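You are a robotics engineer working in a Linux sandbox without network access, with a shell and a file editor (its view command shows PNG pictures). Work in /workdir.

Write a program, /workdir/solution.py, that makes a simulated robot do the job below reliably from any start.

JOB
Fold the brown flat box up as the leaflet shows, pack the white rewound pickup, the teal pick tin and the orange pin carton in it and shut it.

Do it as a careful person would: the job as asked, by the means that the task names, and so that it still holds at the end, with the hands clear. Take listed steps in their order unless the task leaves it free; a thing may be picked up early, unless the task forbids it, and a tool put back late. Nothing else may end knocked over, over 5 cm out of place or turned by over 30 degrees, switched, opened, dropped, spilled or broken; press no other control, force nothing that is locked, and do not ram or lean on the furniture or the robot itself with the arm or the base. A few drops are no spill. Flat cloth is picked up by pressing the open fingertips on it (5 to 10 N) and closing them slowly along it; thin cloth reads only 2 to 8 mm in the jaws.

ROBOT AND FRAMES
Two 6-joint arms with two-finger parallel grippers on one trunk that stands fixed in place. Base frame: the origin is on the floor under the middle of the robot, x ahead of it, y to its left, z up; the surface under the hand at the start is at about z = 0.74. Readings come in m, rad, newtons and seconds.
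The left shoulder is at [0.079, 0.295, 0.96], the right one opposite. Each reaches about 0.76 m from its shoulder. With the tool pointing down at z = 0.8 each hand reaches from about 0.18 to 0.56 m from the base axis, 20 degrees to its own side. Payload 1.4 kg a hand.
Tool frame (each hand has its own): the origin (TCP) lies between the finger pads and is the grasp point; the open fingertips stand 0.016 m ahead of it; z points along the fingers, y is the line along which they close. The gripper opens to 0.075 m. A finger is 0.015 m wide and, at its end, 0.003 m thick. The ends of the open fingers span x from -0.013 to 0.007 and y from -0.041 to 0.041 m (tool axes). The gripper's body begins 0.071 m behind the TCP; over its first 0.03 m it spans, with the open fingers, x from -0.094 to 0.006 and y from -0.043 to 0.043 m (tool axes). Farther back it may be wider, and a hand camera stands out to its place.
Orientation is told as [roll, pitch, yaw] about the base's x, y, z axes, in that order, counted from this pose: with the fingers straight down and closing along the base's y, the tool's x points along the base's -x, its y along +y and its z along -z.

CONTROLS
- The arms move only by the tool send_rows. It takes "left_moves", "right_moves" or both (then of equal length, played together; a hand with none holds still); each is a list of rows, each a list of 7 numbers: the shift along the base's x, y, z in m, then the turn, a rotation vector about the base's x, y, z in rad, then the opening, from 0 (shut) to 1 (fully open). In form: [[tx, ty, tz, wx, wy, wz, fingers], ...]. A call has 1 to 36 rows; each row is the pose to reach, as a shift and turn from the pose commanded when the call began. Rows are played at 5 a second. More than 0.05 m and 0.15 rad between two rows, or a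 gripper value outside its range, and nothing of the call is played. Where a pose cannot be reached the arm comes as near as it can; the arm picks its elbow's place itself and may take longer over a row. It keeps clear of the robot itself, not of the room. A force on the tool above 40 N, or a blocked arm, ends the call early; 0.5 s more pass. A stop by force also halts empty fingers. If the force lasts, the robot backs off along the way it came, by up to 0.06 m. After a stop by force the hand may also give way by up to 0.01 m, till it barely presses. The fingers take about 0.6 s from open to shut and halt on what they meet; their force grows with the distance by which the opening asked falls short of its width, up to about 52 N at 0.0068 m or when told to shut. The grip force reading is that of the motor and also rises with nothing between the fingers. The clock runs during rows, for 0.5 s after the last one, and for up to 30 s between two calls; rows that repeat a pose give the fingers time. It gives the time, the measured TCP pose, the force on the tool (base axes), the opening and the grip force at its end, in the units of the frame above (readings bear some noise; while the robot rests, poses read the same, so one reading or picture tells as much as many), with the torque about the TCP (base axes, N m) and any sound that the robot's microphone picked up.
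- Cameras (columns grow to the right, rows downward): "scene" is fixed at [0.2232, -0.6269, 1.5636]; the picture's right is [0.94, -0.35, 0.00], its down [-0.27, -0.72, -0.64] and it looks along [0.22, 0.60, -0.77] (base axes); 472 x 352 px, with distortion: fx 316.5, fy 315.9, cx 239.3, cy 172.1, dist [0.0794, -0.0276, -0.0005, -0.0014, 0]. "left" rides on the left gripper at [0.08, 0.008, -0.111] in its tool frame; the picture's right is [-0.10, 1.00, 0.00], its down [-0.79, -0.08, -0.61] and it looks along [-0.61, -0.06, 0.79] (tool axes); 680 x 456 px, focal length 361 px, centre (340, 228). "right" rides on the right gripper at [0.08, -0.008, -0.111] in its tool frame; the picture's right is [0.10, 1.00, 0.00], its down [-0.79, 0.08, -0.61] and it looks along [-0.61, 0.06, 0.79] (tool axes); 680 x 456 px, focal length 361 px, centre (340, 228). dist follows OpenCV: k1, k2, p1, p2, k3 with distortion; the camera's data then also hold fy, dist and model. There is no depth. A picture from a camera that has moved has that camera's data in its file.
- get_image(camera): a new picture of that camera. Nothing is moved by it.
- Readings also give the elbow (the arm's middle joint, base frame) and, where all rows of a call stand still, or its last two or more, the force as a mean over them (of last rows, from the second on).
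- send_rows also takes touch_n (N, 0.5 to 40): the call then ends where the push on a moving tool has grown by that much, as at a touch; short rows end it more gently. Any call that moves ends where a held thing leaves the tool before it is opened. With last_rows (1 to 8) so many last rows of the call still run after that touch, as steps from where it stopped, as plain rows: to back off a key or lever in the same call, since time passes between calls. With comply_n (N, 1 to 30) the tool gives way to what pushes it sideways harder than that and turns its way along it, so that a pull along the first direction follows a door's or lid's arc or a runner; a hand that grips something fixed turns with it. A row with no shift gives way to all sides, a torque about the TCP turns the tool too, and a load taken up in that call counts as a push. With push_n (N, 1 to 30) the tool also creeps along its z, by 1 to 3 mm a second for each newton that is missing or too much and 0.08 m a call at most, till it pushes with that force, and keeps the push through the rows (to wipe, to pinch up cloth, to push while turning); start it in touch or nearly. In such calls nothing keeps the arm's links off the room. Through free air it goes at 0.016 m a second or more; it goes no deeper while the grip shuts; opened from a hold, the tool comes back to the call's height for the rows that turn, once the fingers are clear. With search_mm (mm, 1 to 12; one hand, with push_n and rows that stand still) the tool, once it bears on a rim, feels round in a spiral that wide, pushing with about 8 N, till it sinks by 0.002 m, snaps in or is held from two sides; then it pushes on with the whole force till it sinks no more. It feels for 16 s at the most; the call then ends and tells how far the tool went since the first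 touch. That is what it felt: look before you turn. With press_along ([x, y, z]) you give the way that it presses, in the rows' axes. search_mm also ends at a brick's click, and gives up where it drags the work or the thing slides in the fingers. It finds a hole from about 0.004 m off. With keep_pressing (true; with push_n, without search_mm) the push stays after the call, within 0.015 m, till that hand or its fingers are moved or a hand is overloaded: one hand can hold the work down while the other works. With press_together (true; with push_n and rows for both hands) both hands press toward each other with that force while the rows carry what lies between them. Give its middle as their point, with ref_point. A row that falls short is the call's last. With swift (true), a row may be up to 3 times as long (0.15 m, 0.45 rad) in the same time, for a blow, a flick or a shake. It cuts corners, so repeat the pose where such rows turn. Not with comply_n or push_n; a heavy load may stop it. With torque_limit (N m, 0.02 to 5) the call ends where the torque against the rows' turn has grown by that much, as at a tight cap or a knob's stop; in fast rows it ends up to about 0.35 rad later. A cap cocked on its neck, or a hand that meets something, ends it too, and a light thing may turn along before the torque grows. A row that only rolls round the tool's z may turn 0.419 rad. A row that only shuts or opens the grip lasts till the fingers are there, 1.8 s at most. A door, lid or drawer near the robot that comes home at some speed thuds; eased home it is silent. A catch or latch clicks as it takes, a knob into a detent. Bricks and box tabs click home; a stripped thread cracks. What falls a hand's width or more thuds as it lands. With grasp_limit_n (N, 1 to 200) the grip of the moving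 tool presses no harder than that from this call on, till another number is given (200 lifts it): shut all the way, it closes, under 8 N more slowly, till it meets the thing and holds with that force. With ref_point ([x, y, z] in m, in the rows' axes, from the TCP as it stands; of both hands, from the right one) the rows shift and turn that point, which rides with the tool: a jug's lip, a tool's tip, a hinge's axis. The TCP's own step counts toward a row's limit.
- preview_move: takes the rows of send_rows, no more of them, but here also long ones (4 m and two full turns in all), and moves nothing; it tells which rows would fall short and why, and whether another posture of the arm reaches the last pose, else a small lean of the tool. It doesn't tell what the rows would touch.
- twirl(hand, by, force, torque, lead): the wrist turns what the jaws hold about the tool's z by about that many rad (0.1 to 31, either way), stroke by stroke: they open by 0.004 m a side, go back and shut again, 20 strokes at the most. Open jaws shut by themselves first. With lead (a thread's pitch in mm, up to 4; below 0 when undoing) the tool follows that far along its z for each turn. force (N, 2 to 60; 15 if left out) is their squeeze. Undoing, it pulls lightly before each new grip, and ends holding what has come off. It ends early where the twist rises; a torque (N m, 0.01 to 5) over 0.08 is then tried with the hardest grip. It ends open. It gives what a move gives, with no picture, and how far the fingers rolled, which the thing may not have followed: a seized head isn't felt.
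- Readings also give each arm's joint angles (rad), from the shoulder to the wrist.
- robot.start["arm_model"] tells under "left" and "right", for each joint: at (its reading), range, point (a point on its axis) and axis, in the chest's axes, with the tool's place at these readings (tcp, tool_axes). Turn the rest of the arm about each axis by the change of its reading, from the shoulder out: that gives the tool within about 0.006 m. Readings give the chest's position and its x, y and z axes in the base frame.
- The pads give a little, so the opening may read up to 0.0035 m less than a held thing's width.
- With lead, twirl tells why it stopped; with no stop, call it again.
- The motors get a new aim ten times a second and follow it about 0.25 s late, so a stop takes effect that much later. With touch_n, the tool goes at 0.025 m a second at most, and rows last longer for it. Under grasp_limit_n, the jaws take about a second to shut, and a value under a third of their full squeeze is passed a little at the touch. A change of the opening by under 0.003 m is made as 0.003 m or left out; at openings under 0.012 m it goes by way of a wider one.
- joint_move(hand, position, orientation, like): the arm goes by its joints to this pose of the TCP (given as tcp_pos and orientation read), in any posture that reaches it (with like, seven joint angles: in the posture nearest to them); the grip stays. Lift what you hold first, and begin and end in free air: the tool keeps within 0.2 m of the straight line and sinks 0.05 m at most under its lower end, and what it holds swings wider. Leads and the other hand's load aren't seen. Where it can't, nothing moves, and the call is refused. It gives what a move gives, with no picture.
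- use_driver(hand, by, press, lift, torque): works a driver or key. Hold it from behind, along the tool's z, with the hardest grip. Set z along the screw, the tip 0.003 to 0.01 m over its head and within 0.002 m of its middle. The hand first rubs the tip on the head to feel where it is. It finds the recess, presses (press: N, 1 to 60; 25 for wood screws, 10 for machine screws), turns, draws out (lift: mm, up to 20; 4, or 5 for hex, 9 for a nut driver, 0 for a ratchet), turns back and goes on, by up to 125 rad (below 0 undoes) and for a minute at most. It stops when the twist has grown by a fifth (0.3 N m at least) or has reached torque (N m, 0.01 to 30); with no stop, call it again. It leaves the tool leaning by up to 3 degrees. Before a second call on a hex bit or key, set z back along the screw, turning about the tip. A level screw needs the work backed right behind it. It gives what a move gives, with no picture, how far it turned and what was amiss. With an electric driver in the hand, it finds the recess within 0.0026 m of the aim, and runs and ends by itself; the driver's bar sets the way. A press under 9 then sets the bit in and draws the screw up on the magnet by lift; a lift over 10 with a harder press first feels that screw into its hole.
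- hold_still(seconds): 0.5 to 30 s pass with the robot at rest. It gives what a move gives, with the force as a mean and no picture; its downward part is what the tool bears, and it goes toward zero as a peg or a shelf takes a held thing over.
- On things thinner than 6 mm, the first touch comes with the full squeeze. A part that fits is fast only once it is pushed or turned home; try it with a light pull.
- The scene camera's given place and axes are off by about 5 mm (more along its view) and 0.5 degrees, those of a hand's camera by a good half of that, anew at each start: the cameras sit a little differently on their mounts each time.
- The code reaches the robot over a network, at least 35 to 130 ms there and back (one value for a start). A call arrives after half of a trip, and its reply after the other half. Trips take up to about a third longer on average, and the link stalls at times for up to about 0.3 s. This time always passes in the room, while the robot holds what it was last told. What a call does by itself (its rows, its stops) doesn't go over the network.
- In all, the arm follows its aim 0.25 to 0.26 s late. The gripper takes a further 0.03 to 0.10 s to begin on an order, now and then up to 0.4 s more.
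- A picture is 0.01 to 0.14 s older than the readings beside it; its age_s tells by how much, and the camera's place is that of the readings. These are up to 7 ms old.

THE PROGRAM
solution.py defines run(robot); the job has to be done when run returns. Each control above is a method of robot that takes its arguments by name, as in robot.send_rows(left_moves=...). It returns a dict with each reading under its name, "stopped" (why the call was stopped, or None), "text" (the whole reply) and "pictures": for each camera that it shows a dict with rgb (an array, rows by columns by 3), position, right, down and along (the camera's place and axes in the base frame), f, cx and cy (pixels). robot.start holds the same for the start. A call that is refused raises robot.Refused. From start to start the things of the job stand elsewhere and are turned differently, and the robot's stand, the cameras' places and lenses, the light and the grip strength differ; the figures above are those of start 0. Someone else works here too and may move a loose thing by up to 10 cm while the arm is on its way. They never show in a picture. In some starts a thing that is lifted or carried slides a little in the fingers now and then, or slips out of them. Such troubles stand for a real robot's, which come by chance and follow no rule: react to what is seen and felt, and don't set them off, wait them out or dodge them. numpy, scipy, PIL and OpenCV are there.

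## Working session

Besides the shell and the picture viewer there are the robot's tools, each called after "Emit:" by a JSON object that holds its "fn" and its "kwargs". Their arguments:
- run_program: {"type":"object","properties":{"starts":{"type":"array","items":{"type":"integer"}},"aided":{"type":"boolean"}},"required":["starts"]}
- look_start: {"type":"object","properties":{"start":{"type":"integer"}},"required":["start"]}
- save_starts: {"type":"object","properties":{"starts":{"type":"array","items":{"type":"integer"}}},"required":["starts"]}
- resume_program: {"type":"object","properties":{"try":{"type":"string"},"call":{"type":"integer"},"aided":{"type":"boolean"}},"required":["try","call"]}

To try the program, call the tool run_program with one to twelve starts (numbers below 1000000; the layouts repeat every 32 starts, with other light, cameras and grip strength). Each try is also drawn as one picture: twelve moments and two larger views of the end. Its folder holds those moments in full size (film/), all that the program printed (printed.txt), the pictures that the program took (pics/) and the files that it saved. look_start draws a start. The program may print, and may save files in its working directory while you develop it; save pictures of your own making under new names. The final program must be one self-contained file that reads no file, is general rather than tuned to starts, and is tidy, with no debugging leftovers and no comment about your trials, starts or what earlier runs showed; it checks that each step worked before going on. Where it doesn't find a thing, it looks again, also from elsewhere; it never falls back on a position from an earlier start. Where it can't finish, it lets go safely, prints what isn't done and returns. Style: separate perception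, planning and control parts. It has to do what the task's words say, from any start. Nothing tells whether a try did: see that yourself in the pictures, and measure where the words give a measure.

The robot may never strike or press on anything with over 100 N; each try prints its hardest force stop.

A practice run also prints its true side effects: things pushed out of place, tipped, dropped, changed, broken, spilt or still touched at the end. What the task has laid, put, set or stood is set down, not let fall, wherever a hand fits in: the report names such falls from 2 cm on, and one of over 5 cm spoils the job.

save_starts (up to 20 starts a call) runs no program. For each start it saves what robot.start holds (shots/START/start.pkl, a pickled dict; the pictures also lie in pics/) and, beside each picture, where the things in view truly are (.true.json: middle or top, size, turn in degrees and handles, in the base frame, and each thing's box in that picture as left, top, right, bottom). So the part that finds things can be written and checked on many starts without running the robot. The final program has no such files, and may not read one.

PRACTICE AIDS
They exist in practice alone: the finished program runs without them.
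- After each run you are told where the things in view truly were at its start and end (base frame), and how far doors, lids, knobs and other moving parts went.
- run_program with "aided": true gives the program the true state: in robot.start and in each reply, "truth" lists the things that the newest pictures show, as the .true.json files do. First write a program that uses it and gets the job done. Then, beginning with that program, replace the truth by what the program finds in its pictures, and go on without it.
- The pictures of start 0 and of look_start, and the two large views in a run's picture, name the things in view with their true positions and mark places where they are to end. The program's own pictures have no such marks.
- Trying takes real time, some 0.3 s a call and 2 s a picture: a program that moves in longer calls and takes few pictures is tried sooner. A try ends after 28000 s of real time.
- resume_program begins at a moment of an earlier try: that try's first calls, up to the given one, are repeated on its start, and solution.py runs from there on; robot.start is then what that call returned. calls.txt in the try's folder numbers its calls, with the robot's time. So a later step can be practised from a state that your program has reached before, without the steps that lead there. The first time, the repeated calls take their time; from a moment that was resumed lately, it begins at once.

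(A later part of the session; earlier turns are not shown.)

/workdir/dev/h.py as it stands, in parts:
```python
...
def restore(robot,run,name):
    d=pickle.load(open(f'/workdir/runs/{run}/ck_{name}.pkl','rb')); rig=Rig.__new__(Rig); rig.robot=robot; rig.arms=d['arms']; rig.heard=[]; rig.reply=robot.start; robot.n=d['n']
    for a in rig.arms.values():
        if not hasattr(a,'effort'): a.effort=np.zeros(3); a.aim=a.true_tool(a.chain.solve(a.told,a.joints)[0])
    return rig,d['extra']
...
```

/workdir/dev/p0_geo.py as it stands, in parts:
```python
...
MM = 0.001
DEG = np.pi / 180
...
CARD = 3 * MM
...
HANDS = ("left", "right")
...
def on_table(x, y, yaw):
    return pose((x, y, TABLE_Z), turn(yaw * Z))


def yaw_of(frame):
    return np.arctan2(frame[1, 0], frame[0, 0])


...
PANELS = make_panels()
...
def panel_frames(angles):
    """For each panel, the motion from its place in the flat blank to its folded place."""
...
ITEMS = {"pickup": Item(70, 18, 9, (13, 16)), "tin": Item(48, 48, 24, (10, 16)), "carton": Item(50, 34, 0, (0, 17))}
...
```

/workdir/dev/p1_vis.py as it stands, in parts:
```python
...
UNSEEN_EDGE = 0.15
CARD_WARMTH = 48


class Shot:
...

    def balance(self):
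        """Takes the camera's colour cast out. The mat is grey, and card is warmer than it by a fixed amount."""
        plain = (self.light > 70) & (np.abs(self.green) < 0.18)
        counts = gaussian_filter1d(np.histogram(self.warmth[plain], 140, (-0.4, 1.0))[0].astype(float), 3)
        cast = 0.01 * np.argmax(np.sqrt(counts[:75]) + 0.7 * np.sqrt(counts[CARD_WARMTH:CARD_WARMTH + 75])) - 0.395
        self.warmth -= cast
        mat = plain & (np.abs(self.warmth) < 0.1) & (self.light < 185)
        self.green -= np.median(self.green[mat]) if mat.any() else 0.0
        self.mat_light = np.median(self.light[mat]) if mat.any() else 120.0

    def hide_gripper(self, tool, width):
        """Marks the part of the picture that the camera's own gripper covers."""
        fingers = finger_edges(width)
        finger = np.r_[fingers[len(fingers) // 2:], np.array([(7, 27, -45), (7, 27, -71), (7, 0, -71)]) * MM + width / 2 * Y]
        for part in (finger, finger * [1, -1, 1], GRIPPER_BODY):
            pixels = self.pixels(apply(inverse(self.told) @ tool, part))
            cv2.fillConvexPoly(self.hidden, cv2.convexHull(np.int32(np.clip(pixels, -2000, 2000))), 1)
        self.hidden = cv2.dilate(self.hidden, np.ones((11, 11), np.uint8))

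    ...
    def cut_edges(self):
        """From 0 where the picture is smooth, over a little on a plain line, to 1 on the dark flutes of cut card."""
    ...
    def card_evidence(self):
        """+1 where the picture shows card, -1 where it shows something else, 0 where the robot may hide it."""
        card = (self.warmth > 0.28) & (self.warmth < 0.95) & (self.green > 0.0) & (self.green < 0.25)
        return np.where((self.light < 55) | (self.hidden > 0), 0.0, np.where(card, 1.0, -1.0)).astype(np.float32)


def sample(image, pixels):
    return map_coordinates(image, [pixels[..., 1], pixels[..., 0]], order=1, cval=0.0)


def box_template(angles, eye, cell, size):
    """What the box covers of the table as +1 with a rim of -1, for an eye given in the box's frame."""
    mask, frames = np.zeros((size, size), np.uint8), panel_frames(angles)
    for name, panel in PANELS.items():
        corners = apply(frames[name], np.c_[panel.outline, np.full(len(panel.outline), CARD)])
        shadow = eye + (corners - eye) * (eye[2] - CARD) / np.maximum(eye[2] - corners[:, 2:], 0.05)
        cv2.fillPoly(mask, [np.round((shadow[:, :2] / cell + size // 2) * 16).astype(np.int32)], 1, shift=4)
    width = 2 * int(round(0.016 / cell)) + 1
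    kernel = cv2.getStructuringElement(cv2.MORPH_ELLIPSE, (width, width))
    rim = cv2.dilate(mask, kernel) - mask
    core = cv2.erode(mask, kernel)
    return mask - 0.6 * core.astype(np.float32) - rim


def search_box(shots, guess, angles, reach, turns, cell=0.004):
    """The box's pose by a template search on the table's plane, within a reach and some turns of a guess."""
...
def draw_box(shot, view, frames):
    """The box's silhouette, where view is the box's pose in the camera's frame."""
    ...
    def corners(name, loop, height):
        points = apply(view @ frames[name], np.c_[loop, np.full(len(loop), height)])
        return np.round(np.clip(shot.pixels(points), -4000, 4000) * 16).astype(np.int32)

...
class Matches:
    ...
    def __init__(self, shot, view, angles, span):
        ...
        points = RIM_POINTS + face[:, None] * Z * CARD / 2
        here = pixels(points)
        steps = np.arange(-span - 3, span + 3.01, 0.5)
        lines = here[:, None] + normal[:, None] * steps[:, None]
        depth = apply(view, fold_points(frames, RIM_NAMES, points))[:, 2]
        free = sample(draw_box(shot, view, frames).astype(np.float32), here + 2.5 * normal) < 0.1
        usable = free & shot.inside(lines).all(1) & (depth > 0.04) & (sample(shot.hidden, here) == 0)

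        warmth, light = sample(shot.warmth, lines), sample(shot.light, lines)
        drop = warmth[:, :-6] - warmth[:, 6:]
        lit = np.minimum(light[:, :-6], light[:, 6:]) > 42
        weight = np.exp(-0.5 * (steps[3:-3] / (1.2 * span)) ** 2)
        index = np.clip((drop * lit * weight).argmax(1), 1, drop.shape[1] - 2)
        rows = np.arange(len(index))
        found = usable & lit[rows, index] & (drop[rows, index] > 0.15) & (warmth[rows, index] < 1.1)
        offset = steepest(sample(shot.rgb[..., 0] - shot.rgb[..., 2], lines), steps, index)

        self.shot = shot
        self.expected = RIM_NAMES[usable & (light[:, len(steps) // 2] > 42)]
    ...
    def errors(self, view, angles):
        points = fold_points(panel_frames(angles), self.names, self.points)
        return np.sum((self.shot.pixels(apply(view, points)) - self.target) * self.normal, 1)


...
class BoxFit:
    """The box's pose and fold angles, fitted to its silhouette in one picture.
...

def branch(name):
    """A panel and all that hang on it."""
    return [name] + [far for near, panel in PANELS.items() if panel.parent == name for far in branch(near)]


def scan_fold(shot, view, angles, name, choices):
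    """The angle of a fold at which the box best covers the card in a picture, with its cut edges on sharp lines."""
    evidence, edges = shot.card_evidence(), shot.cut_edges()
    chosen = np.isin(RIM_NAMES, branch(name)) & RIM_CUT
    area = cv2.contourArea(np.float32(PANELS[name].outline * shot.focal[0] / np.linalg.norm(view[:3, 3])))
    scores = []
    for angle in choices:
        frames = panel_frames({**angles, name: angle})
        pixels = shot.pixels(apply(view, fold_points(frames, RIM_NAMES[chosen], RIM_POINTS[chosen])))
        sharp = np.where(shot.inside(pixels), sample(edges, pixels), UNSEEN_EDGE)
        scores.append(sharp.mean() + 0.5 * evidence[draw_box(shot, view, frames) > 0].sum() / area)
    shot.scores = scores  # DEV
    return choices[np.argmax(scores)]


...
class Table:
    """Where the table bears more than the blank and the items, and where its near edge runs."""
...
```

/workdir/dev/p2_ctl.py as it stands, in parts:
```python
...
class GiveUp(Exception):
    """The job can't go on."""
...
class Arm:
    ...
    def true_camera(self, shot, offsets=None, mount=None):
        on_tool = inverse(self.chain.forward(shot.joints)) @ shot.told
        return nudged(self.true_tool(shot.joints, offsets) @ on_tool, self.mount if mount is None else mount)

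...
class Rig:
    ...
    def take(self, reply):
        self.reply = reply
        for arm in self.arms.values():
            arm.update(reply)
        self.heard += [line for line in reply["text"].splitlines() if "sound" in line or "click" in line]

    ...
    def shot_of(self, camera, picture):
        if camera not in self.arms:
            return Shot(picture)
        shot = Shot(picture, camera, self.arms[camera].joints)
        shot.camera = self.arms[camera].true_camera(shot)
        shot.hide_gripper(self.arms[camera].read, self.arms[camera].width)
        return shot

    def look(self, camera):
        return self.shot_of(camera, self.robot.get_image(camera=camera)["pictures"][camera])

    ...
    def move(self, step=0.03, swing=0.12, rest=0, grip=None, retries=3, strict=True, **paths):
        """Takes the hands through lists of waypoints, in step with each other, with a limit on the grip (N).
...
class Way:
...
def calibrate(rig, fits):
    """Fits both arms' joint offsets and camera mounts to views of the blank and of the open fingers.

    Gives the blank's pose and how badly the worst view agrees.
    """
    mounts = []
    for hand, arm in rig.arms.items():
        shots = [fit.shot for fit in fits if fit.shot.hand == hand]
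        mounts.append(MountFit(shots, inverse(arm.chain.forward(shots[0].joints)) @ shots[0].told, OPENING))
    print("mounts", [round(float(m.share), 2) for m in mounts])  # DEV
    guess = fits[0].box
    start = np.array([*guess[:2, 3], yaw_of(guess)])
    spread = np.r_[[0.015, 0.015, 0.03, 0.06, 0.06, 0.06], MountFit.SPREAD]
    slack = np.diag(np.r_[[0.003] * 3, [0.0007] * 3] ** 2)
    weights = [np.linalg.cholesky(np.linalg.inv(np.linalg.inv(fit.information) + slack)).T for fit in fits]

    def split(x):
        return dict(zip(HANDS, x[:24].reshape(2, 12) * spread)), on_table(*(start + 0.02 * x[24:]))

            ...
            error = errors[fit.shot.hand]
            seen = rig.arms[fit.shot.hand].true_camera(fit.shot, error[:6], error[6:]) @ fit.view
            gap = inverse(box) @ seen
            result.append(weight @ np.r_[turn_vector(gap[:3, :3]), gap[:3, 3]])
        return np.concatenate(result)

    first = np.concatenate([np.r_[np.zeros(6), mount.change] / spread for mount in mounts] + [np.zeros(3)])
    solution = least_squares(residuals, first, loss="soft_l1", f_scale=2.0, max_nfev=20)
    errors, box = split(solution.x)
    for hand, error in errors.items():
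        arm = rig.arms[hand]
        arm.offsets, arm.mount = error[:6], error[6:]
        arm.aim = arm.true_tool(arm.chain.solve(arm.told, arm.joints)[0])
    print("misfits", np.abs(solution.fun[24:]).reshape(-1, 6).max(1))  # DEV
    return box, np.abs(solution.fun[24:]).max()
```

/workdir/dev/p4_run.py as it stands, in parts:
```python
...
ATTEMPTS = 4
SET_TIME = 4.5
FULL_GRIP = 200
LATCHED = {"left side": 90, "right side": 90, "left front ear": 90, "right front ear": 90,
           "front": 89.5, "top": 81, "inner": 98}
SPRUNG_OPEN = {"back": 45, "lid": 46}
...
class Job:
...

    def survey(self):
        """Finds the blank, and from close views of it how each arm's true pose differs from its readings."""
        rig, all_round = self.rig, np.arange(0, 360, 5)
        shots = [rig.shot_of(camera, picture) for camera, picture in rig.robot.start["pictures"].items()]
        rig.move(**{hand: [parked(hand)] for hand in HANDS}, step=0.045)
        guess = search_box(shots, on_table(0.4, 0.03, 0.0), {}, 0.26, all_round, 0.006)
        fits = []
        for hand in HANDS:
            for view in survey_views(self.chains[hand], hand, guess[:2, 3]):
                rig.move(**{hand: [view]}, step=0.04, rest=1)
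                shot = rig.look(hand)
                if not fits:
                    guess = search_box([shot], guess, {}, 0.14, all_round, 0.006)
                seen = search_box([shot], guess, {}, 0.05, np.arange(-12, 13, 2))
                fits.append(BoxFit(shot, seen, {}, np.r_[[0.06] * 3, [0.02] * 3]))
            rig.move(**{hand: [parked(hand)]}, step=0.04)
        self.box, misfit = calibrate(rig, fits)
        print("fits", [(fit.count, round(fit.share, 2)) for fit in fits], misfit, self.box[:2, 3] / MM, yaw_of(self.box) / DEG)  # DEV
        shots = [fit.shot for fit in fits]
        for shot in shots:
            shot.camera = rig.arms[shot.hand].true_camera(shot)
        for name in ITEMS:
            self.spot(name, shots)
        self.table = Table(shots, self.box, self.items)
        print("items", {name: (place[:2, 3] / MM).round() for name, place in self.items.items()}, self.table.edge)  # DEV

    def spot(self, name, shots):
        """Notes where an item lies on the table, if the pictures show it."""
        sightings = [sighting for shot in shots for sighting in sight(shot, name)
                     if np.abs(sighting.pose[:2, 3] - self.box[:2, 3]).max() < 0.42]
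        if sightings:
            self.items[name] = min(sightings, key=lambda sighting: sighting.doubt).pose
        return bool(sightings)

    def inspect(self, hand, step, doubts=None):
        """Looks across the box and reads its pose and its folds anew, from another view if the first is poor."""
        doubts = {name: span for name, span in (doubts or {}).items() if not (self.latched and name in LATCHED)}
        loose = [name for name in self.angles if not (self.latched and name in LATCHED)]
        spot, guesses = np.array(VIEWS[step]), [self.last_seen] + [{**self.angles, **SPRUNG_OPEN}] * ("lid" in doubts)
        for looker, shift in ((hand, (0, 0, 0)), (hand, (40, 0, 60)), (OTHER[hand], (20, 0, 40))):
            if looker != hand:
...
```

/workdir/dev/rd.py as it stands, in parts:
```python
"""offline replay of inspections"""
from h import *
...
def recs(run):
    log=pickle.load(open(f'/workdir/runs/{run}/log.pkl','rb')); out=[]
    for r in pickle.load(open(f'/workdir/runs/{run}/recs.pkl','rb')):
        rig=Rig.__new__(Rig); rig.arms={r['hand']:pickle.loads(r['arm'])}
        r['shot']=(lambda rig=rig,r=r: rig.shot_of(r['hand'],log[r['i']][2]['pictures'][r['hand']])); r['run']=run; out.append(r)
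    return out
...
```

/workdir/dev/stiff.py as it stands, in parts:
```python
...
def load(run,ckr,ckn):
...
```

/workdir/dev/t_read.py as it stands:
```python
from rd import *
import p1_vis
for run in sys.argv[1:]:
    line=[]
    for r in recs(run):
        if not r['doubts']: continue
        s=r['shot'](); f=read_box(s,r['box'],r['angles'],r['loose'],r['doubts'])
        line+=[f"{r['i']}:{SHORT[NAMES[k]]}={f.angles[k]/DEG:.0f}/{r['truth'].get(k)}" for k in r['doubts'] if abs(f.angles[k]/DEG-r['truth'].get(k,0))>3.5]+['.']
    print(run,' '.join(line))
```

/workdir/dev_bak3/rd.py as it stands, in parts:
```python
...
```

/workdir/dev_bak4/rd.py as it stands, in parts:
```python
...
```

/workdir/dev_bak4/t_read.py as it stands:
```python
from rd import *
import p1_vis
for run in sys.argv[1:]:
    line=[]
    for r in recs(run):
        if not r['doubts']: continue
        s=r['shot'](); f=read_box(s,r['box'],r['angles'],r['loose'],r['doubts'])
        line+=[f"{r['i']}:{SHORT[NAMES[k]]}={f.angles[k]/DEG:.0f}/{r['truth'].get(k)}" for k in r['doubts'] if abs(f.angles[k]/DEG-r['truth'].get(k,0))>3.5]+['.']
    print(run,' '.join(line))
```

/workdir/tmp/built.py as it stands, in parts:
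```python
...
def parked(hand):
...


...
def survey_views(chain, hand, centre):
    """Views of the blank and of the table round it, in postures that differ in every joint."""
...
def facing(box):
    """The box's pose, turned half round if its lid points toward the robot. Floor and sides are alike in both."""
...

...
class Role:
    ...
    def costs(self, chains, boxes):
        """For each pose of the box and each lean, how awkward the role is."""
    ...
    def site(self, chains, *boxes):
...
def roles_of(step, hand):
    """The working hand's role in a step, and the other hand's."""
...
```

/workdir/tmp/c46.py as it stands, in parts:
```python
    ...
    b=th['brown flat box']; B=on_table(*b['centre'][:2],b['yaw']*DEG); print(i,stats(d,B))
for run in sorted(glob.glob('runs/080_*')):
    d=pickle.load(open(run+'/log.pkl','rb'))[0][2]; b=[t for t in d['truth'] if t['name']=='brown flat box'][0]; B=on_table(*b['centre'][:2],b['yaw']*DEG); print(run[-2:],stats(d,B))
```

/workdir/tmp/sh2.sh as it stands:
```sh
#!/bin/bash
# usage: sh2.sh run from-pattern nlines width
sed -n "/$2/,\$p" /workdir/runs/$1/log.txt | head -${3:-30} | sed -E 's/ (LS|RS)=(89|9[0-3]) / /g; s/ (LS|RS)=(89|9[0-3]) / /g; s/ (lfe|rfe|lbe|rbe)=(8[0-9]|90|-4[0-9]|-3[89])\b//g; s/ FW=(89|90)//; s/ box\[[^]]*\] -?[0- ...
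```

View /workdir/tmp/m.png

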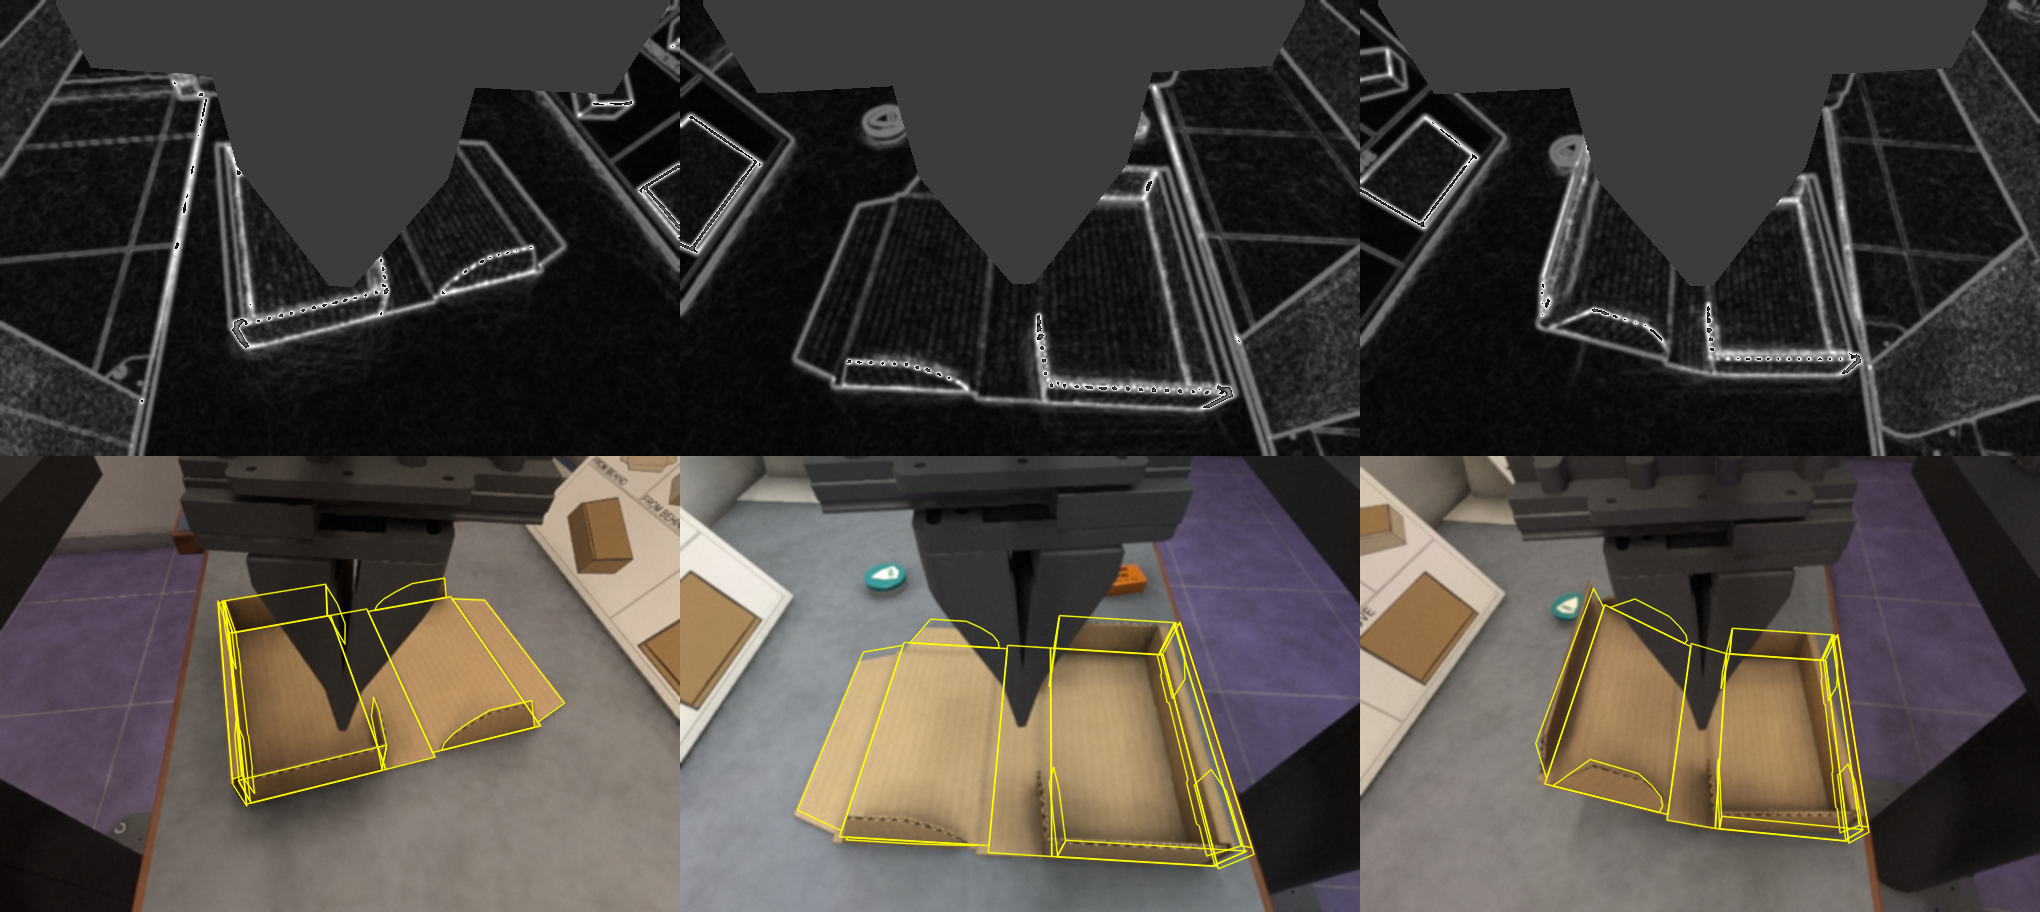

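```bash
cd /workdir; cat > tmp/w43.py <<'EOF'
import sys; sys.path.insert(0,'/workdir/dev')
from rd import *
ims=[]
for run,i in (('080_start42',177),('080_start41',152),('080_start32',193)):
    r=[r for r in recs(run) if r['i']==i][0]; s=r['shot']()
    a=cv2.applyColorMap(np.uint8(np.clip((s.warmth+.2)/1.4*255,0,255)),cv2.COLORMAP_JET)
    b=cv2.applyColorMap(np.uint8(np.clip((s.green+.15)/.35*255,0,255)),cv2.COLORMAP_JET)
    ims.append(np.vstack([a[::-1,::-1],b[::-1,::-1]]))
    if i==152:
        for row in (200,300):
            y=455-row
            for x in range(455,560,4): print(row,x,s.rgb[y,679-x].round(),round(s.warmth[y,679-x],2),round(s.green[y,679-x],2),end=' ; ')
            print()
cv2.imwrite('/workdir/tmp/m.png',cv2.resize(np.hstack(ims),None,fx=.75,fy=.75))
EOF
OMP_NUM_THREADS=1 python3 tmp/w43.py | sed -E 's/(200|300) //g; s/\. +/ /g'
```

```text
455 [69 57 41.] 0.53 0.06 ; 459 [67 56 41.] 0.5 0.06 ; 463 [60 50 36.] 0.52 0.06 ; 467 [69 53 34.] 0.7 0.07 ; 471 [85 65 42.] 0.7 0.08 ; 475 [96 74 47.] 0.72 0.08 ; 479 [104 79 51.] 0.72 0.07 ; 483 [109 85 54.] 0.71 0.08 ; 487 [146 120 85.] 0.57 0.06 ; 491 [168 141 100.] 0.55 0.07 ; 495 [150 128 100.] 0.44 0.04 ; 499 [103 105 105.] 0.03 0.0 ; 503 [103 106 107.] 0.0 0.01 ; 507 [113 93 83.] 0.35 -0.04 ; 511 [111 83 78.] 0.38 -0.12 ; 515 [ 98 89 119.] -0.14 -0.19 ; 519 [ 96 87 119.] -0.16 -0.2 ; 523 [ 93 84 117.] -0.17 -0.21 ; 527 [105 96 119.] -0.08 -0.15 ; 531 [ 92 84 113.] -0.15 -0.2 ; 535 [ 95 85 117.] -0.16 -0.21 ; 539 [ 92 84 115.] -0.17 -0.21 ; 543 [ 92 83 114.] -0.17 -0.21 ; 547 [ 93 83 114.] -0.15 -0.21 ; 551 [ 96 88 117.] -0.14 -0.19 ; 555 [ 95 86 116.] -0.15 -0.2 ; 559 [ 90 82 112.] -0.16 -0.21 ; 
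455 [173 148 108.] 0.5 0.07 ; 459 [169 144 106.] 0.5 0.07 ; 463 [168 143 104.] 0.51 0.07 ; 467 [159 136 97.] 0.52 0.08 ; 471 [157 131 96.] 0.52 0.06 ; 475 [145 122 89.] 0.51 0.06 ; 479 [140 117 87.] 0.51 0.05 ; 483 [123 104 76.] 0.5 0.06 ; 487 [102 83 58.] 0.59 0.06 ; 491 [103 79 49.] 0.75 0.09 ; 495 [108 82 51.] 0.75 0.08 ; 499 [110 84 51.] 0.77 0.1 ; 503 [115 88 55.] 0.73 0.09 ; 507 [122 94 59.] 0.73 0.08 ; 511 [119 92 59.] 0.71 0.07 ; 515 [140 114 78.] 0.62 0.08 ; 519 [175 147 105.] 0.54 0.07 ; 523 [169 141 100.] 0.56 0.08 ; 527 [136 124 109.] 0.26 0.01 ; 531 [110 114 116.] -0.01 0.0 ; 535 [113 114 116.] 0.02 -0.01 ; 539 [129 96 78.] 0.53 -0.05 ; 543 [110 78 69.] 0.49 -0.11 ; 547 [ 86 77 101.] -0.11 -0.18 ; 551 [ 83 75 100.] -0.14 -0.19 ; 555 [82 75 99.] -0.14 -0.18 ; 559 [84 75 99.] -0.12 -0.19 ; 
```

View /workdir/tmp/m.png

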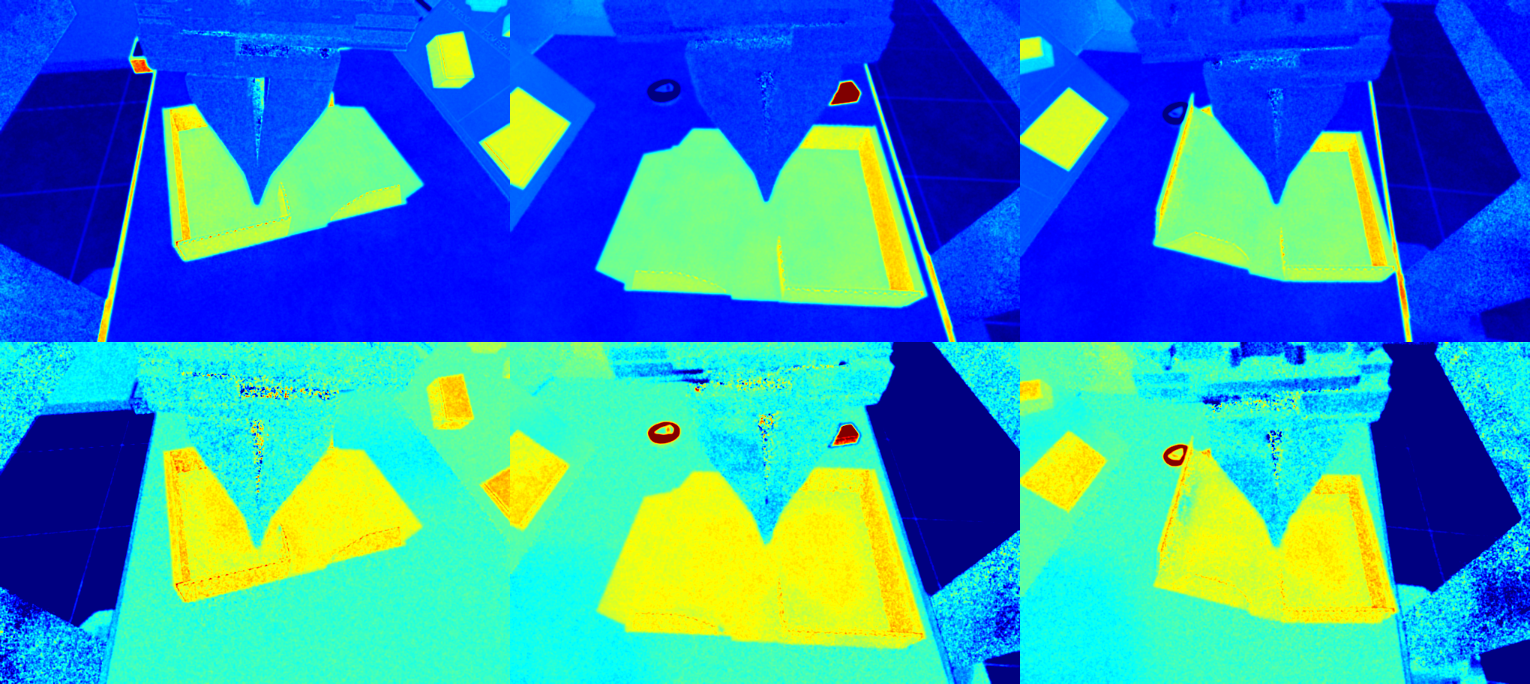

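```bash
cd /workdir; python3 - <<'EOF'
p='dev/p1_vis.py'; s=open(p).read()
old=s[s.index('    def balance(self):'):s.index('    def hide_gripper(')]
s=s.replace(old,'''    def balance(self):
        """Takes the camera's colour cast out. The mat is grey, and card is warmer than it by a fixed amount."""
        plain = (self.light > 70) & (self.green > -0.1) & (self.green < 0.18)
        counts, bins = np.histogram(self.warmth[plain], 130, (-0.405, 0.895))
        counts, casts = np.sqrt(gaussian_filter1d(counts.astype(float), 3)), np.arange(-0.3, 0.301, 0.01)
        mat, card = (np.interp(casts + warmer, bins[:-1] + 0.005, counts) for warmer in (0, CARD_WARMTH))
        self.warmth -= float(casts[np.argmax((mat + 0.7 * card) * (1 - 3 * casts ** 2))])
        grey = plain & (np.abs(self.warmth) < 0.1) & (self.light < 185)
        self.green -= np.median(self.green[grey]) if grey.any() else 0.0
        self.mat_light = np.median(self.light[grey]) if grey.any() else 120.0

''')
s=s.replace('CARD_WARMTH = 48\n','CARD_WARMTH = 0.48\n')
s=s.replace('''        warmth, light = sample(shot.warmth, lines), sample(shot.light, lines)
        drop = warmth[:, :-6] - warmth[:, 6:]
''','''        warmth, green, light = (sample(image, lines) for image in (shot.warmth, shot.green, shot.light))
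        brown = np.maximum(warmth - 6 * np.maximum(0.02 - green, 0), 0)  # Wood is as warm as card, but less green.
        drop = brown[:, :-6] - brown[:, 6:]
''')
s=s.replace('''    evidence, edges = shot.card_evidence(), shot.cut_edges()
    chosen''','''    rest = draw_box(shot, view, {key: frame for key, frame in panel_frames(angles).items() if key not in branch(name)})
    border = cv2.morphologyEx(rest, cv2.MORPH_GRADIENT, np.ones((7, 7), np.uint8))
    evidence, edges = shot.card_evidence(), shot.cut_edges()
    edges = np.where(border > 0, np.minimum(edges, UNSEEN_EDGE), edges)
    chosen''')
s=s.replace('''    for name, panel in PANELS.items():
        low, high = corners(name, panel.outline, 0.0), corners(name, panel.outline, CARD)
''','''    for name in frames:
        low, high = corners(name, PANELS[name].outline, 0.0), corners(name, PANELS[name].outline, CARD)
''')
open(p,'w').write(s)
EOF
(OMP_NUM_THREADS=1 python3 tmp/c46.py | awk '{b=0; for(i=1;i<=NF;i++) if($i=="mat" && ($(i+1)>0.1||$(i+1)<-0.1)) b=1; if(b) print}'; OMP_NUM_THREADS=1 python3 dev/t_read.py 080_start42 080_start52 078_start37 078_start38 077_start23 ) & OMP_NUM_THREADS=1 python3 dev/t_read.py 080_start32 080_start33 080_start35 080_start36 080_start41; wait
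```

```text
080_start42 . . . 105:rfe=90/85 . . . . . . . . .
080_start52 . . .
078_start37 . . . . . . . . . . 262:lid=90/96 .
078_start38 . . 83:LS=97/92 . . . . . . . . .
077_start23 14:BW=10/72 14:lid=94/47 . 17:BW=51/72 . 20:lid=70/47 . . 48:flap=77/68 . . 69:lid=90/96 .
080_start32 . . 85:lfe=90/85 . 105:rfe=90/86 . . . . . . 184:BW=42/46 . 193:BW=35/39 193:lid=5/1 . 196:BW=35/39 196:lid=6/1 . 204:BW=35/39 204:lid=5/0 . 207:BW=35/39 207:lid=5/0 . 273:lid=90/96 .
080_start33 . . . . . 126:rbe=80/84 . . . . . 208:BW=35/39 208:lid=5/1 208:flap=74/68 . 271:lid=90/95 .
080_start35 . . . 106:rfe=90/85 . . . . . . . . 278:lid=89/96 .
080_start36 . . 86:lfe=90/85 . 106:rfe=90/85 . . . . . 188:BW=36/40 188:lid=6/1 . 254:lid=90/96 .
080_start41 . . 85:LS=88/92 85:lfe=91/86 . 88:lfe=90/86 . 108:rfe=90/85 . . . . . . . 195:BW=41/46 . 202:BW=41/46 202:lid=5/0 . 214:BW=37/41 214:lid=6/1 . 280:lid=90/96 .
```

```bash
cd /workdir; python3 - <<'EOF'
p='dev/p4_run.py'; s=open(p).read()
old=s[s.index('    def survey(self):'):s.index('    def spot(self, name, shots):')]
s=s.replace(old,'''    def survey(self):
        """Finds the blank, and from close views of it how each arm's true pose differs from its readings."""
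        rig = self.rig
        shots = [rig.shot_of(camera, picture) for camera, picture in rig.robot.start["pictures"].items()]
        rig.move(**{hand: [parked(hand)] for hand in HANDS}, step=0.045)
        for _ in range(ATTEMPTS):
            fits = self.view_blank(search_box(shots, on_table(0.4, 0.03, 0.0), {}, 0.26, ALL_ROUND, 0.006))
            self.box = calibrate(rig, [fit for fit in fits if fit.share > 0.6 and fit.count > 50])
            print("fits", [(fit.count, round(fit.share, 2)) for fit in fits])  # DEV
            if self.box is not None:
                break
            shots = [rig.look("scene")] + [fit.shot for fit in fits[-6:]]
        else:
            raise GiveUp("the flat box isn't to be found")
        print("box", self.box[:2, 3] / MM, yaw_of(self.box) / DEG)  # DEV
        shots = [fit.shot for fit in fits]
        for shot in shots:
            shot.camera = rig.arms[shot.hand].true_camera(shot)
        for name in ITEMS:
            self.spot(name, shots)
        self.table = Table(shots, self.box, self.items)
        print("items", {name: (place[:2, 3] / MM).round() for name, place in self.items.items()}, self.table.edge)  # DEV

    def view_blank(self, guess):
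        """Fits the flat blank to pictures from several postures of each arm."""
        fits = []
        for hand in HANDS:
            for view in survey_views(self.chains[hand], hand, guess[:2, 3]):
                self.rig.move(**{hand: [view]}, step=0.04, rest=1)
                shot = self.rig.look(hand)
                fit = fit_blank(shot, search_box([shot], guess, {}, 0.05, np.arange(-12, 13, 2)))
                if fit.share < 0.6:
                    fit = max(fit, fit_blank(shot, search_box([shot], guess, {}, 0.14, ALL_ROUND, 0.006)), key=BoxFit.merit)
                if fit.share > 0.8:
                    guess = on_table(*fit.box[:2, 3], yaw_of(fit.box))
                fits.append(fit)
            self.rig.move(**{hand: [parked(hand)]}, step=0.04)
        return fits

''')
s=s.replace("FULL_GRIP = 200\n","FULL_GRIP = 200\nALL_ROUND = np.arange(0, 360, 5)\n")
open(p,'w').write(s)

p='dev/p1_vis.py'; s=open(p).read()
s=s.replace('''def branch(name):''','''def fit_blank(shot, guess):
    """The flat blank as seen by a camera whose pose is known only roughly."""
    return BoxFit(shot, guess, {}, np.r_[[0.06] * 3, [0.02] * 3])


def branch(name):''')
open(p,'w').write(s)

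p='dev/p2_ctl.py'; s=open(p).read()
s=s.replace('''    Gives the blank's pose and how badly the worst view agrees.
    """
    mounts = []
    for hand, arm in rig.arms.items():
        shots = [fit.shot for fit in fits if fit.shot.hand == hand]
''','''    Gives the blank's pose, or None if the views are too few or disagree, as when it was moved in between.
    """
    mounts = []
    for hand, arm in rig.arms.items():
        shots = [fit.shot for fit in fits if fit.shot.hand == hand]
        if len(shots) < 4:
            return None
''')
s=s.replace('''    errors, box = split(solution.x)
    for hand, error in errors.items():''','''    errors, box = split(solution.x)
    print("misfits", np.abs(solution.fun[24:]).reshape(-1, 6).max(1))  # DEV
    if np.abs(solution.fun[24:]).max() > 8:
        return None
    for hand, error in errors.items():''')
s=s.replace('''    print("misfits", np.abs(solution.fun[24:]).reshape(-1, 6).max(1))  # DEV
    return box, np.abs(solution.fun[24:]).max()''','''    return box''')
open(p,'w').write(s)
EOF
cat > dev/t_survey.py <<'EOF'
from rd import *
import glob,io,contextlib
class Replay:
    Refused=RuntimeError
    def __init__(s,log): s.log=log; s.start=log[0][2]; s.i=0
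    def nxt(s):
        return next(i for i in range(s.i+1,len(s.log)) if s.log[i][0]=='get_image') if any(l[0]=='get_image' for l in s.log[s.i+1:]) else len(s.log)
    def send_rows(s,**k): return s.log[s.nxt()-1][2] if s.log[s.nxt()-1][0]!='get_image' else s.start
    def get_image(s,camera): s.i=s.nxt(); return s.log[s.i][2]
for run in sys.argv[1:]:
    log=pickle.load(open(f'/workdir/runs/{run}/log.pkl','rb')); r=Replay(log); j=Job(r); j.rig.move=lambda **k: j.rig.take(r.send_rows())
    buf=io.StringIO(); t=time.time()
    with contextlib.redirect_stdout(buf):
        try: j.survey()
        except Exception as e: print('EXC',repr(e))
    tr={t['name']:t for l in log[:40] for t in l[2].get('truth') or []}
    L=buf.getvalue().splitlines()
    print(run,' | '.join(re.sub(r'\(\d+, |\)|array\(','',l) for l in L if not l.startswith('mounts')),f'{time.time()-t:.0f}s')
EOF
OMP_NUM_THREADS=1 python3 dev/t_survey.py 080_start32 080_start33 080_start35 080_start36 078_start37 078_start40 & OMP_NUM_THREADS=1 python3 dev/t_survey.py 080_start41 080_start42 080_start46 080_start52 078_start38; wait
```

```text
080_start41 misfits [1.5 0.7 1.2 0.5 1.2 1.6 0.6 1.  1.2 0.6 2.1 1. ] | fits [0.99, 0.99, 0.93, 0.99, 0.93, 0.97, 1.0, 1.0, 1.0, 1.0, 0.99, 0.97] | box [460.   67.3] -107.16584399599598 | items {'pickup': [582., 259.], 'tin': [ 641., -146.], 'carton': [ 362., -160.]} 0.308 25s
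080_start42 misfits [0.9 1.5 1.5 1.  1.3 1.2 0.6 1.5 1.9 1.9 1.8 0.5] | fits [0.99, 1.0, 0.99, 0.98, 0.92, 0.98, 1.0, 1.03, 0.93, 0.98, 0.94, 0.94] | box [451.8  85.2] -67.78117386884901 | items {'pickup': [430., 286.], 'tin': [ 481., -182.], 'carton': [ 371., -165.]} 0.304 26s
080_start46 misfits [1.7 1.3 1.4 0.4 1.1 1.4 1.2 2.  2.5 1.2 2.9 1.4] | fits [0.93, 0.81, 0.89, 0.91, 0.85, 0.92, 0.87, 0.86, 0.87, 0.88, 0.86, 0.94] | box [485.2 -52.4] 83.60706941844205 | items {'pickup': [449., 110.], 'tin': [ 523., -284.], 'carton': [ 333., -345.]} 0.256 28s
080_start52 misfits [1.6 0.8 1.  0.7 1.4 2.1 2.1 1.9 1.8 1.5 2.1 1. ] | fits [0.94, 0.94, 0.91, 0.85, 0.82, 0.81, 0.99, 0.98, 0.97, 0.85, 0.96, 0.8] | box [262.3  94.1] -67.52696247076105 | items {'pickup': [414., 366.], 'tin': [456., -50.], 'carton': [ 425., -142.]} 0.148 29s
078_start38 misfits [0.9 1.5 2.1 0.9 2.1 0.7 1.3 1.4 1.6 1.  2.8 1.2] | fits [1.0, 1.04, 0.95, 0.99, 0.9, 0.96, 1.0, 0.99, 0.93, 0.95, 0.82, 0.97] | box [358.  -36.9] -104.37437234534848 | items {'pickup': [528., 238.], 'tin': [ 511., -251.], 'carton': [ 371., -246.]} 0.256 24s
080_start32 misfits [1.1 1.6 1.7 1.4 1.9 2.2 1.2 1.  3.4 0.5 2.  1.3] | fits [0.99, 0.93, 0.99, 0.95, 0.96, 0.96, 1.0, 1.14, 0.99, 1.0, 0.99, 0.99] | box [483.4 104. ] -75.89806711959483 | items {'pickup': [561., 322.], 'tin': [651., -77.], 'carton': [530., -91.]} 0.316 28s
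080_start33 misfits [0.9 1.5 2.  1.8 1.2 1.9 0.9 1.5 2.2 1.5 1.1 1.1] | fits [0.86, 0.8, 0.89, 0.91, 0.84, 0.92, 0.8, 0.79, 0.66, 0.87, 0.98, 0.92] | box [385.7 110.3] 84.20183140518215 | items {'pickup': [480., 306.], 'tin': [ 438., -110.], 'carton': [ 584., -150.]} 0.264 20s
080_start35 misfits [0.7 1.1 1.2 0.8 1.7 1.  1.  1.3 1.6 0.9 2.6 1.8] | fits [0.99, 1.06, 0.97, 0.99, 0.94, 0.98, 0.99, 1.0, 0.95, 0.97, 0.85, 0.89] | box [382.9 -11.7] -127.29355457958472 | items {'pickup': [550., 226.], 'tin': [ 591., -227.], 'carton': [ 389., -254.]} 0.264 22s
080_start36 misfits [0.9 1.2 1.4 0.8 1.2 1.2 0.9 2.1 2.  1.8 2.6 0.9] | fits [0.99, 1.07, 0.97, 0.95, 0.83, 0.97, 1.0, 0.97, 0.94, 0.94, 0.95, 0.96] | box [337.  140.6] -118.94925206751083 | items {'pickup': [444., 348.], 'tin': [ 476., -139.], 'carton': [ 370., -135.]} 0.20800000000000002 20s
078_start37 misfits [0.8 0.8 1.2 0.3 2.  1.6 0.8 1.5 0.8 0.6 2.3 2. ] | fits [1.0, 1.04, 0.88, 0.94, 0.9, 1.0, 0.98, 0.98, 1.0, 0.98, 0.85, 0.99] | box [322.4 -32.7] -92.69539693029999 | items {'pickup': [577., 199.], 'tin': [ 386., -245.], 'carton': [ 556., -290.]} 0.212 27s
078_start40 misfits [1.5 1.2 1.2 0.9 2.1 2.7 1.4 1.5 2.4 1.2 1.9 1.6] | fits [0.98, 0.98, 0.97, 0.9, 0.98, 0.93, 0.97, 0.96, 0.92, 0.85, 0.84, 0.96] | box [238.9 138.8] -123.9001118249497 | items {'pickup': [392., 321.], 'tin': [ 329., -117.], 'carton': [ 228., -107.]} 0.152 25s
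```

```bash
cd /workdir; tmp/sh2.sh 080_start52 "^items" 60 190
```

```text
items {'pickup': array([414.,366.]),'tin': array([456.,-50.]),'carton': array([ 425.,-142.])} 0.148
  [30] fit side r n164 s0.91 d[-1.5,0.4,0.0] -0.1 
side right 0
[32] 76s touch:  |r [146.5,-1.2,-0.8] P[0.3,0.1,-3.5] w0
[33] 78s push:  |r [136.6,-0.7,-0.4] P[-13.2,0.4,-6.9] w0
[34] 81s bite:  |r [136.7,-0.6,0.4] P[-13.4,0.2,-5.3] w0
[35] 84s caught 41 37: RS=38 |r [128.3,-0.9,26.4] P[-12.1,0.2,-2.8] w0
[36] 91s peak: RS=147 rfe=-26 rbe=-26 |r [70.0,-3.7,16.5] P[-6.2,0.8,-17.4] w0
  [42] fit side r n187 s0.91 d[-1.5,-0.8,0.8] 0.1 RS?=91/92 rfe?=-42/-42 rbe?=-39/-42
carry right [360.   96.7] -50.0
  [45] fit side r n182 s0.92 d[0.6,-0.7,0.2] -0.1 
[47] 127s gripped: |r [97.6,7.6,20.2] P[0.2,-0.5,2.7] w2
[48] 130s drawn: box[369,95,744] -50 t1 |r [126.2,128.5,22.3] P[-0.1,0.5,-1.2] w2
  [53] fit side l n191 s0.99 d[-2.2,-0.1,-0.2] 0.6 
side left 0
[55] 145s touch: |l [-147.0,0.7,1.3] P[1.5,-3.1,-10.6] w0
[56] 147s push: |l [-135.7,2.0,2.5] P[13.9,-2.0,-8.7] w0
[57] 149s bite: |l [-135.9,1.9,2.7] P[13.8,-2.0,-7.1] w0
[58] 152s caught 41 106: LS=2 |l [-84.1,15.1,31.7] P[-0.5,0.6,1.0] w0
side: the fingers lost the edge
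[58] 152s setback: LS=2 |l [-84.1,15.1,31.7] P[-0.5,0.6,1.0] w0 |r [46.2,-5.3,-2.8] P[-3.5,-0.5,-12.4] w0
  [66] fit side l n191 s0.97 d[-0.3,-0.2,0.1] -0.1 LS?=6/2 lfe?=-1/0 lbe?=-1/0
side left 1
[68] 177s touch: LS=2 |l [-147.6,-0.1,1.7] P[1.2,-2.7,-10.0] w0
[69] 179s push: LS=2 |l [-135.8,1.3,2.8] P[14.2,-2.0,-9.4] w0
[70] 182s bite: LS=4 |l [-136.0,1.2,4.2] P[14.5,-2.6,-8.9] w0
[71] 184s caught 41 108: LS=2 |l [-83.2,15.5,32.9] P[-0.1,0.3,0.4] w0
side: the fingers lost the edge
[71] 184s setback: LS=2 |l [-83.2,15.5,32.9] P[-0.1,0.3,0.4] w0 |r [46.4,-4.1,-3.5] P[-3.6,-0.4,-12.8] w0
  [79] fit side l n193 s0.99 d[0.1,-0.0,0.1] -0.0 LS?=4/2 lfe?=-0/0 lbe?=-1/0
side left 2
[81] 209s touch: LS=2 |l [-147.0,-0.4,1.4] P[0.8,-2.2,-9.1] w0
[82] 211s push: LS=5 |l [-136.4,2.0,4.7] P[15.2,-4.2,-14.4] w0
[83] 214s bite: LS=2 |l [-136.7,2.0,2.8] P[14.2,-2.4,-8.1] w0
[84] 217s caught 41 107: LS=3 |l [-84.7,15.6,30.8] P[-0.5,0.6,1.5] w0
side: the fingers lost the edge
[84] 217s setback: LS=3 |l [-84.7,15.6,30.8] P[-0.5,0.6,1.5] w0 |r [45.9,-3.8,-3.3] P[-3.9,-0.1,-13.5] w0
GIVEUP the step 'side' fails
```

```bash
cd /workdir; cat > tmp/ease.py <<'EOF'
import sys; sys.path.insert(0,'/workdir/dev')
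from rd import *
import glob
for run in sorted(glob.glob('runs/080_*')+glob.glob('runs/079*')):
    L=open(run+'/log.txt').read().splitlines(); names=[l.split() for l in open(run+'/cks.txt')]
    for name,n in names:
        if not name.startswith(('side','wing')): continue
        d=pickle.load(open(f'{run}/ck_{name}.pkl','rb')); B=d['extra']['B']; chains=d['extra']['state']['chains']; kind=name[:4]
        i=[i for i,l in enumerate(L) if l.startswith('[') and int(l[1:l.index(']')])>int(n)][0]
        hand=L[i-1].split()[1]
        if 'touch' not in L[i]: continue
        role=roles_of(kind,hand)[0]; site=role.site(chains,facing(B)); c=role.costs(chains,facing(B)[None])[0]
        zs=[(re.search(r'tip\[[^,]*,[^,]*, ([^\]]*)\] P\[([^,]*),[^,]*, ([^\]]*)\]',l).groups()) for l in L[i:i+4] if 'tip' in l]
        print(run[5:],kind,hand[0],'ease',site.ease[1],'costs',c.round(0)[:6],' '.join('/'.join(z) for z in zs[:3]),[re.search(r'caught \d+ \d+',l)[0] for l in L[i:i+6] if 'caught' in l])
EOF
OMP_NUM_THREADS=1 python3 tmp/ease.py
```

```text
Traceback (most recent call last):
  File "/workdir/tmp/ease.py", line 5, in <module>
    L=open(run+'/log.txt').read().splitlines(); names=[l.split() for l in open(run+'/cks.txt')]
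                                                                          ~~~~^^^^^^^^^^^^^^^^
FileNotFoundError: [Errno 2] No such file or directory: 'runs/079_start41/cks.txt'
```

```bash
cd /workdir; sed -i "s/+glob.glob('runs\/079\*')//" tmp/ease.py; OMP_NUM_THREADS=1 python3 tmp/ease.py
```

```text
080_start32 side l ease 0.0 costs [0. 0. 0. 1. 1. 3.] -1.3/0.0/-3.5 -0.2/12.9/-6.5 -0.1/13.5/-4.9 ['caught 41 39']
080_start32 side r ease 0.0 costs [ 0.  0.  0.  1. 47.  3.] -2.2/-0.1/-2.8 -2.0/-13.0/-7.1 -1.4/-13.6/-3.7 ['caught 41 38']
080_start32 wing l ease 0.0 costs [0. 0. 0. 1. 2.] 0.1/0.2/-5.0 0.4/13.0/-7.4 1.0/14.0/-6.6 ['caught 41 40']
080_start32 wing r ease -7.0 costs [ 35.   0. 195.   1. 492.] -2.2/-0.2/-3.4 -1.8/-13.2/-7.4 -1.4/-14.4/-7.1 ['caught 41 40']
080_start33 side l ease 0.0 costs [0. 0. 0. 1. 1. 3.] -0.7/0.1/-4.0 -0.4/-13.0/-5.3 -0.3/-13.6/-3.7 ['caught 41 36']
080_start33 side l ease 0.0 costs [0. 0. 0. 1. 1. 3.] 0.1/0.0/-6.0 0.9/13.5/-8.4 1.0/13.7/-5.9 ['caught 41 41']
080_start33 wing l ease 0.0 costs [0. 0. 0. 1. 2.] -0.1/0.4/-6.1 0.9/13.0/-9.2 2.0/14.2/-8.1 ['caught 41 48']
080_start33 wing r ease -7.0 costs [ 41.   0. 217.   1. 542.] -2.7/0.3/-1.5 -2.9/-12.2/-6.0 -2.7/-13.0/-3.6 ['caught 41 39']
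080_start35 side l ease -8.0 costs [ 26.   0. 163.   1. 404.   3.] -1.4/-0.1/-3.4 -1.4/12.4/-2.6 -1.0/12.9/-2.0 ['caught 41 32', 'caught 50 37']
080_start35 side r ease 0.0 costs [0. 0. 0. 1. 1. 3.] 0.0/-0.6/-7.7 1.5/-13.2/-8.0 1.8/-13.3/-6.3 ['caught 41 43']
080_start35 wing l ease 0.0 costs [  0.   0.  19.   1. 169.] -1.7/-0.3/-2.5 -1.7/11.6/-6.8 -1.1/13.0/-4.9 ['caught 41 38']
080_start35 wing r ease 0.0 costs [0. 0. 0. 1. 2.] 0.6/-0.4/-6.9 1.6/-12.5/-6.8 1.9/-13.1/-6.3 ['caught 41 43']
080_start36 side l ease 0.0 costs [0. 0. 0. 1. 2. 3.] -0.4/-0.2/-5.6 -0.7/12.9/-3.7 -0.7/13.6/-2.3 ['caught 41 32', 'caught 50 39']
080_start36 side r ease 0.0 costs [0. 0. 0. 1. 1. 3.] -2.2/-0.0/-2.3 -2.2/-12.8/-5.8 -1.0/-13.8/-6.0 ['caught 41 39']
080_start36 wing l ease 0.0 costs [0. 0. 0. 1. 9.] -0.1/-0.1/-5.5 0.3/12.8/-6.1 1.4/13.3/-5.2 ['caught 41 39']
080_start36 wing r ease 0.0 costs [  0.   0.  22.   1. 155.] -3.3/0.5/-2.6 -3.5/-13.0/-6.8 -2.8/-13.7/-5.7 ['caught 41 43']
080_start41 side r ease 0.0 costs [0. 0. 0. 1. 9. 3.] -2.0/0.1/-2.3 -0.9/-13.5/-7.0 1.4/-14.4/-7.4 ['caught 41 44']
080_start41 side l ease 0.0 costs [0. 0. 0. 1. 1. 3.] -0.4/0.0/-5.0 0.0/12.2/-6.7 0.4/12.6/-4.9 ['caught 41 38']
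080_start41 wing l ease 0.0 costs [ 0.  0.  0.  1. 28.] -0.5/-0.5/-4.0 -0.6/11.8/-6.0 0.7/12.6/-5.5 ['caught 41 41']
080_start41 wing r ease 0.0 costs [  0.   0.  54.   1. 232.] -2.2/0.1/-2.8 -1.4/-12.6/-5.9 -0.8/-13.2/-4.3 ['caught 41 46']
080_start42 side l ease 0.0 costs [0. 0. 0. 1. 1. 3.] -0.5/0.3/-5.3 -0.2/13.3/-5.9 0.4/13.8/-4.5 ['caught 41 40']
080_start42 side r ease 0.0 costs [ 0.  0.  0.  1. 59.  3.] -1.9/0.2/-3.0 -1.6/-12.9/-6.3 -0.4/-13.7/-5.4 ['caught 41 39']
080_start42 wing l ease 0.0 costs [ 0.  0.  0.  1. 10.] 1.1/0.1/-6.2 2.1/12.7/-6.1 4.3/1.2/-0.0 ['caught 41 126']
080_start42 wing l ease 0.0 costs [ 0.  0.  0.  1. 10.] -0.8/0.3/-5.0 -0.7/13.3/-6.6 0.4/14.3/-5.3 ['caught 41 40']
080_start42 wing r ease -7.0 costs [ 54.   0. 239.   1. 566.] -1.6/0.1/-3.6 -1.8/-12.1/-4.8 -0.7/-13.9/-4.0 ['caught 41 43']
080_start52 side r ease 0.0 costs [  0.   0.   0.  22.   1. 103.] -0.8/0.3/-3.5 -0.4/-13.2/-6.9 0.4/-13.4/-5.3 ['caught 41 37']
080_start52 side l ease 16.0 costs [ 33.  77.   8. 151.   1. 267.] 1.3/1.5/-10.6 2.5/13.9/-8.7 2.7/13.8/-7.1 ['caught 41 106']
080_start52 side l ease 16.0 costs [ 33.  77.   8. 151.   1. 267.] 1.7/1.2/-10.0 2.8/14.2/-9.4 4.2/14.5/-8.9 ['caught 41 108']
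080_start52 side l ease 16.0 costs [ 33.  77.   8. 151.   1. 267.] 1.4/0.8/-9.1 4.7/15.2/-14.4 2.8/14.2/-8.1 ['caught 41 107']
```

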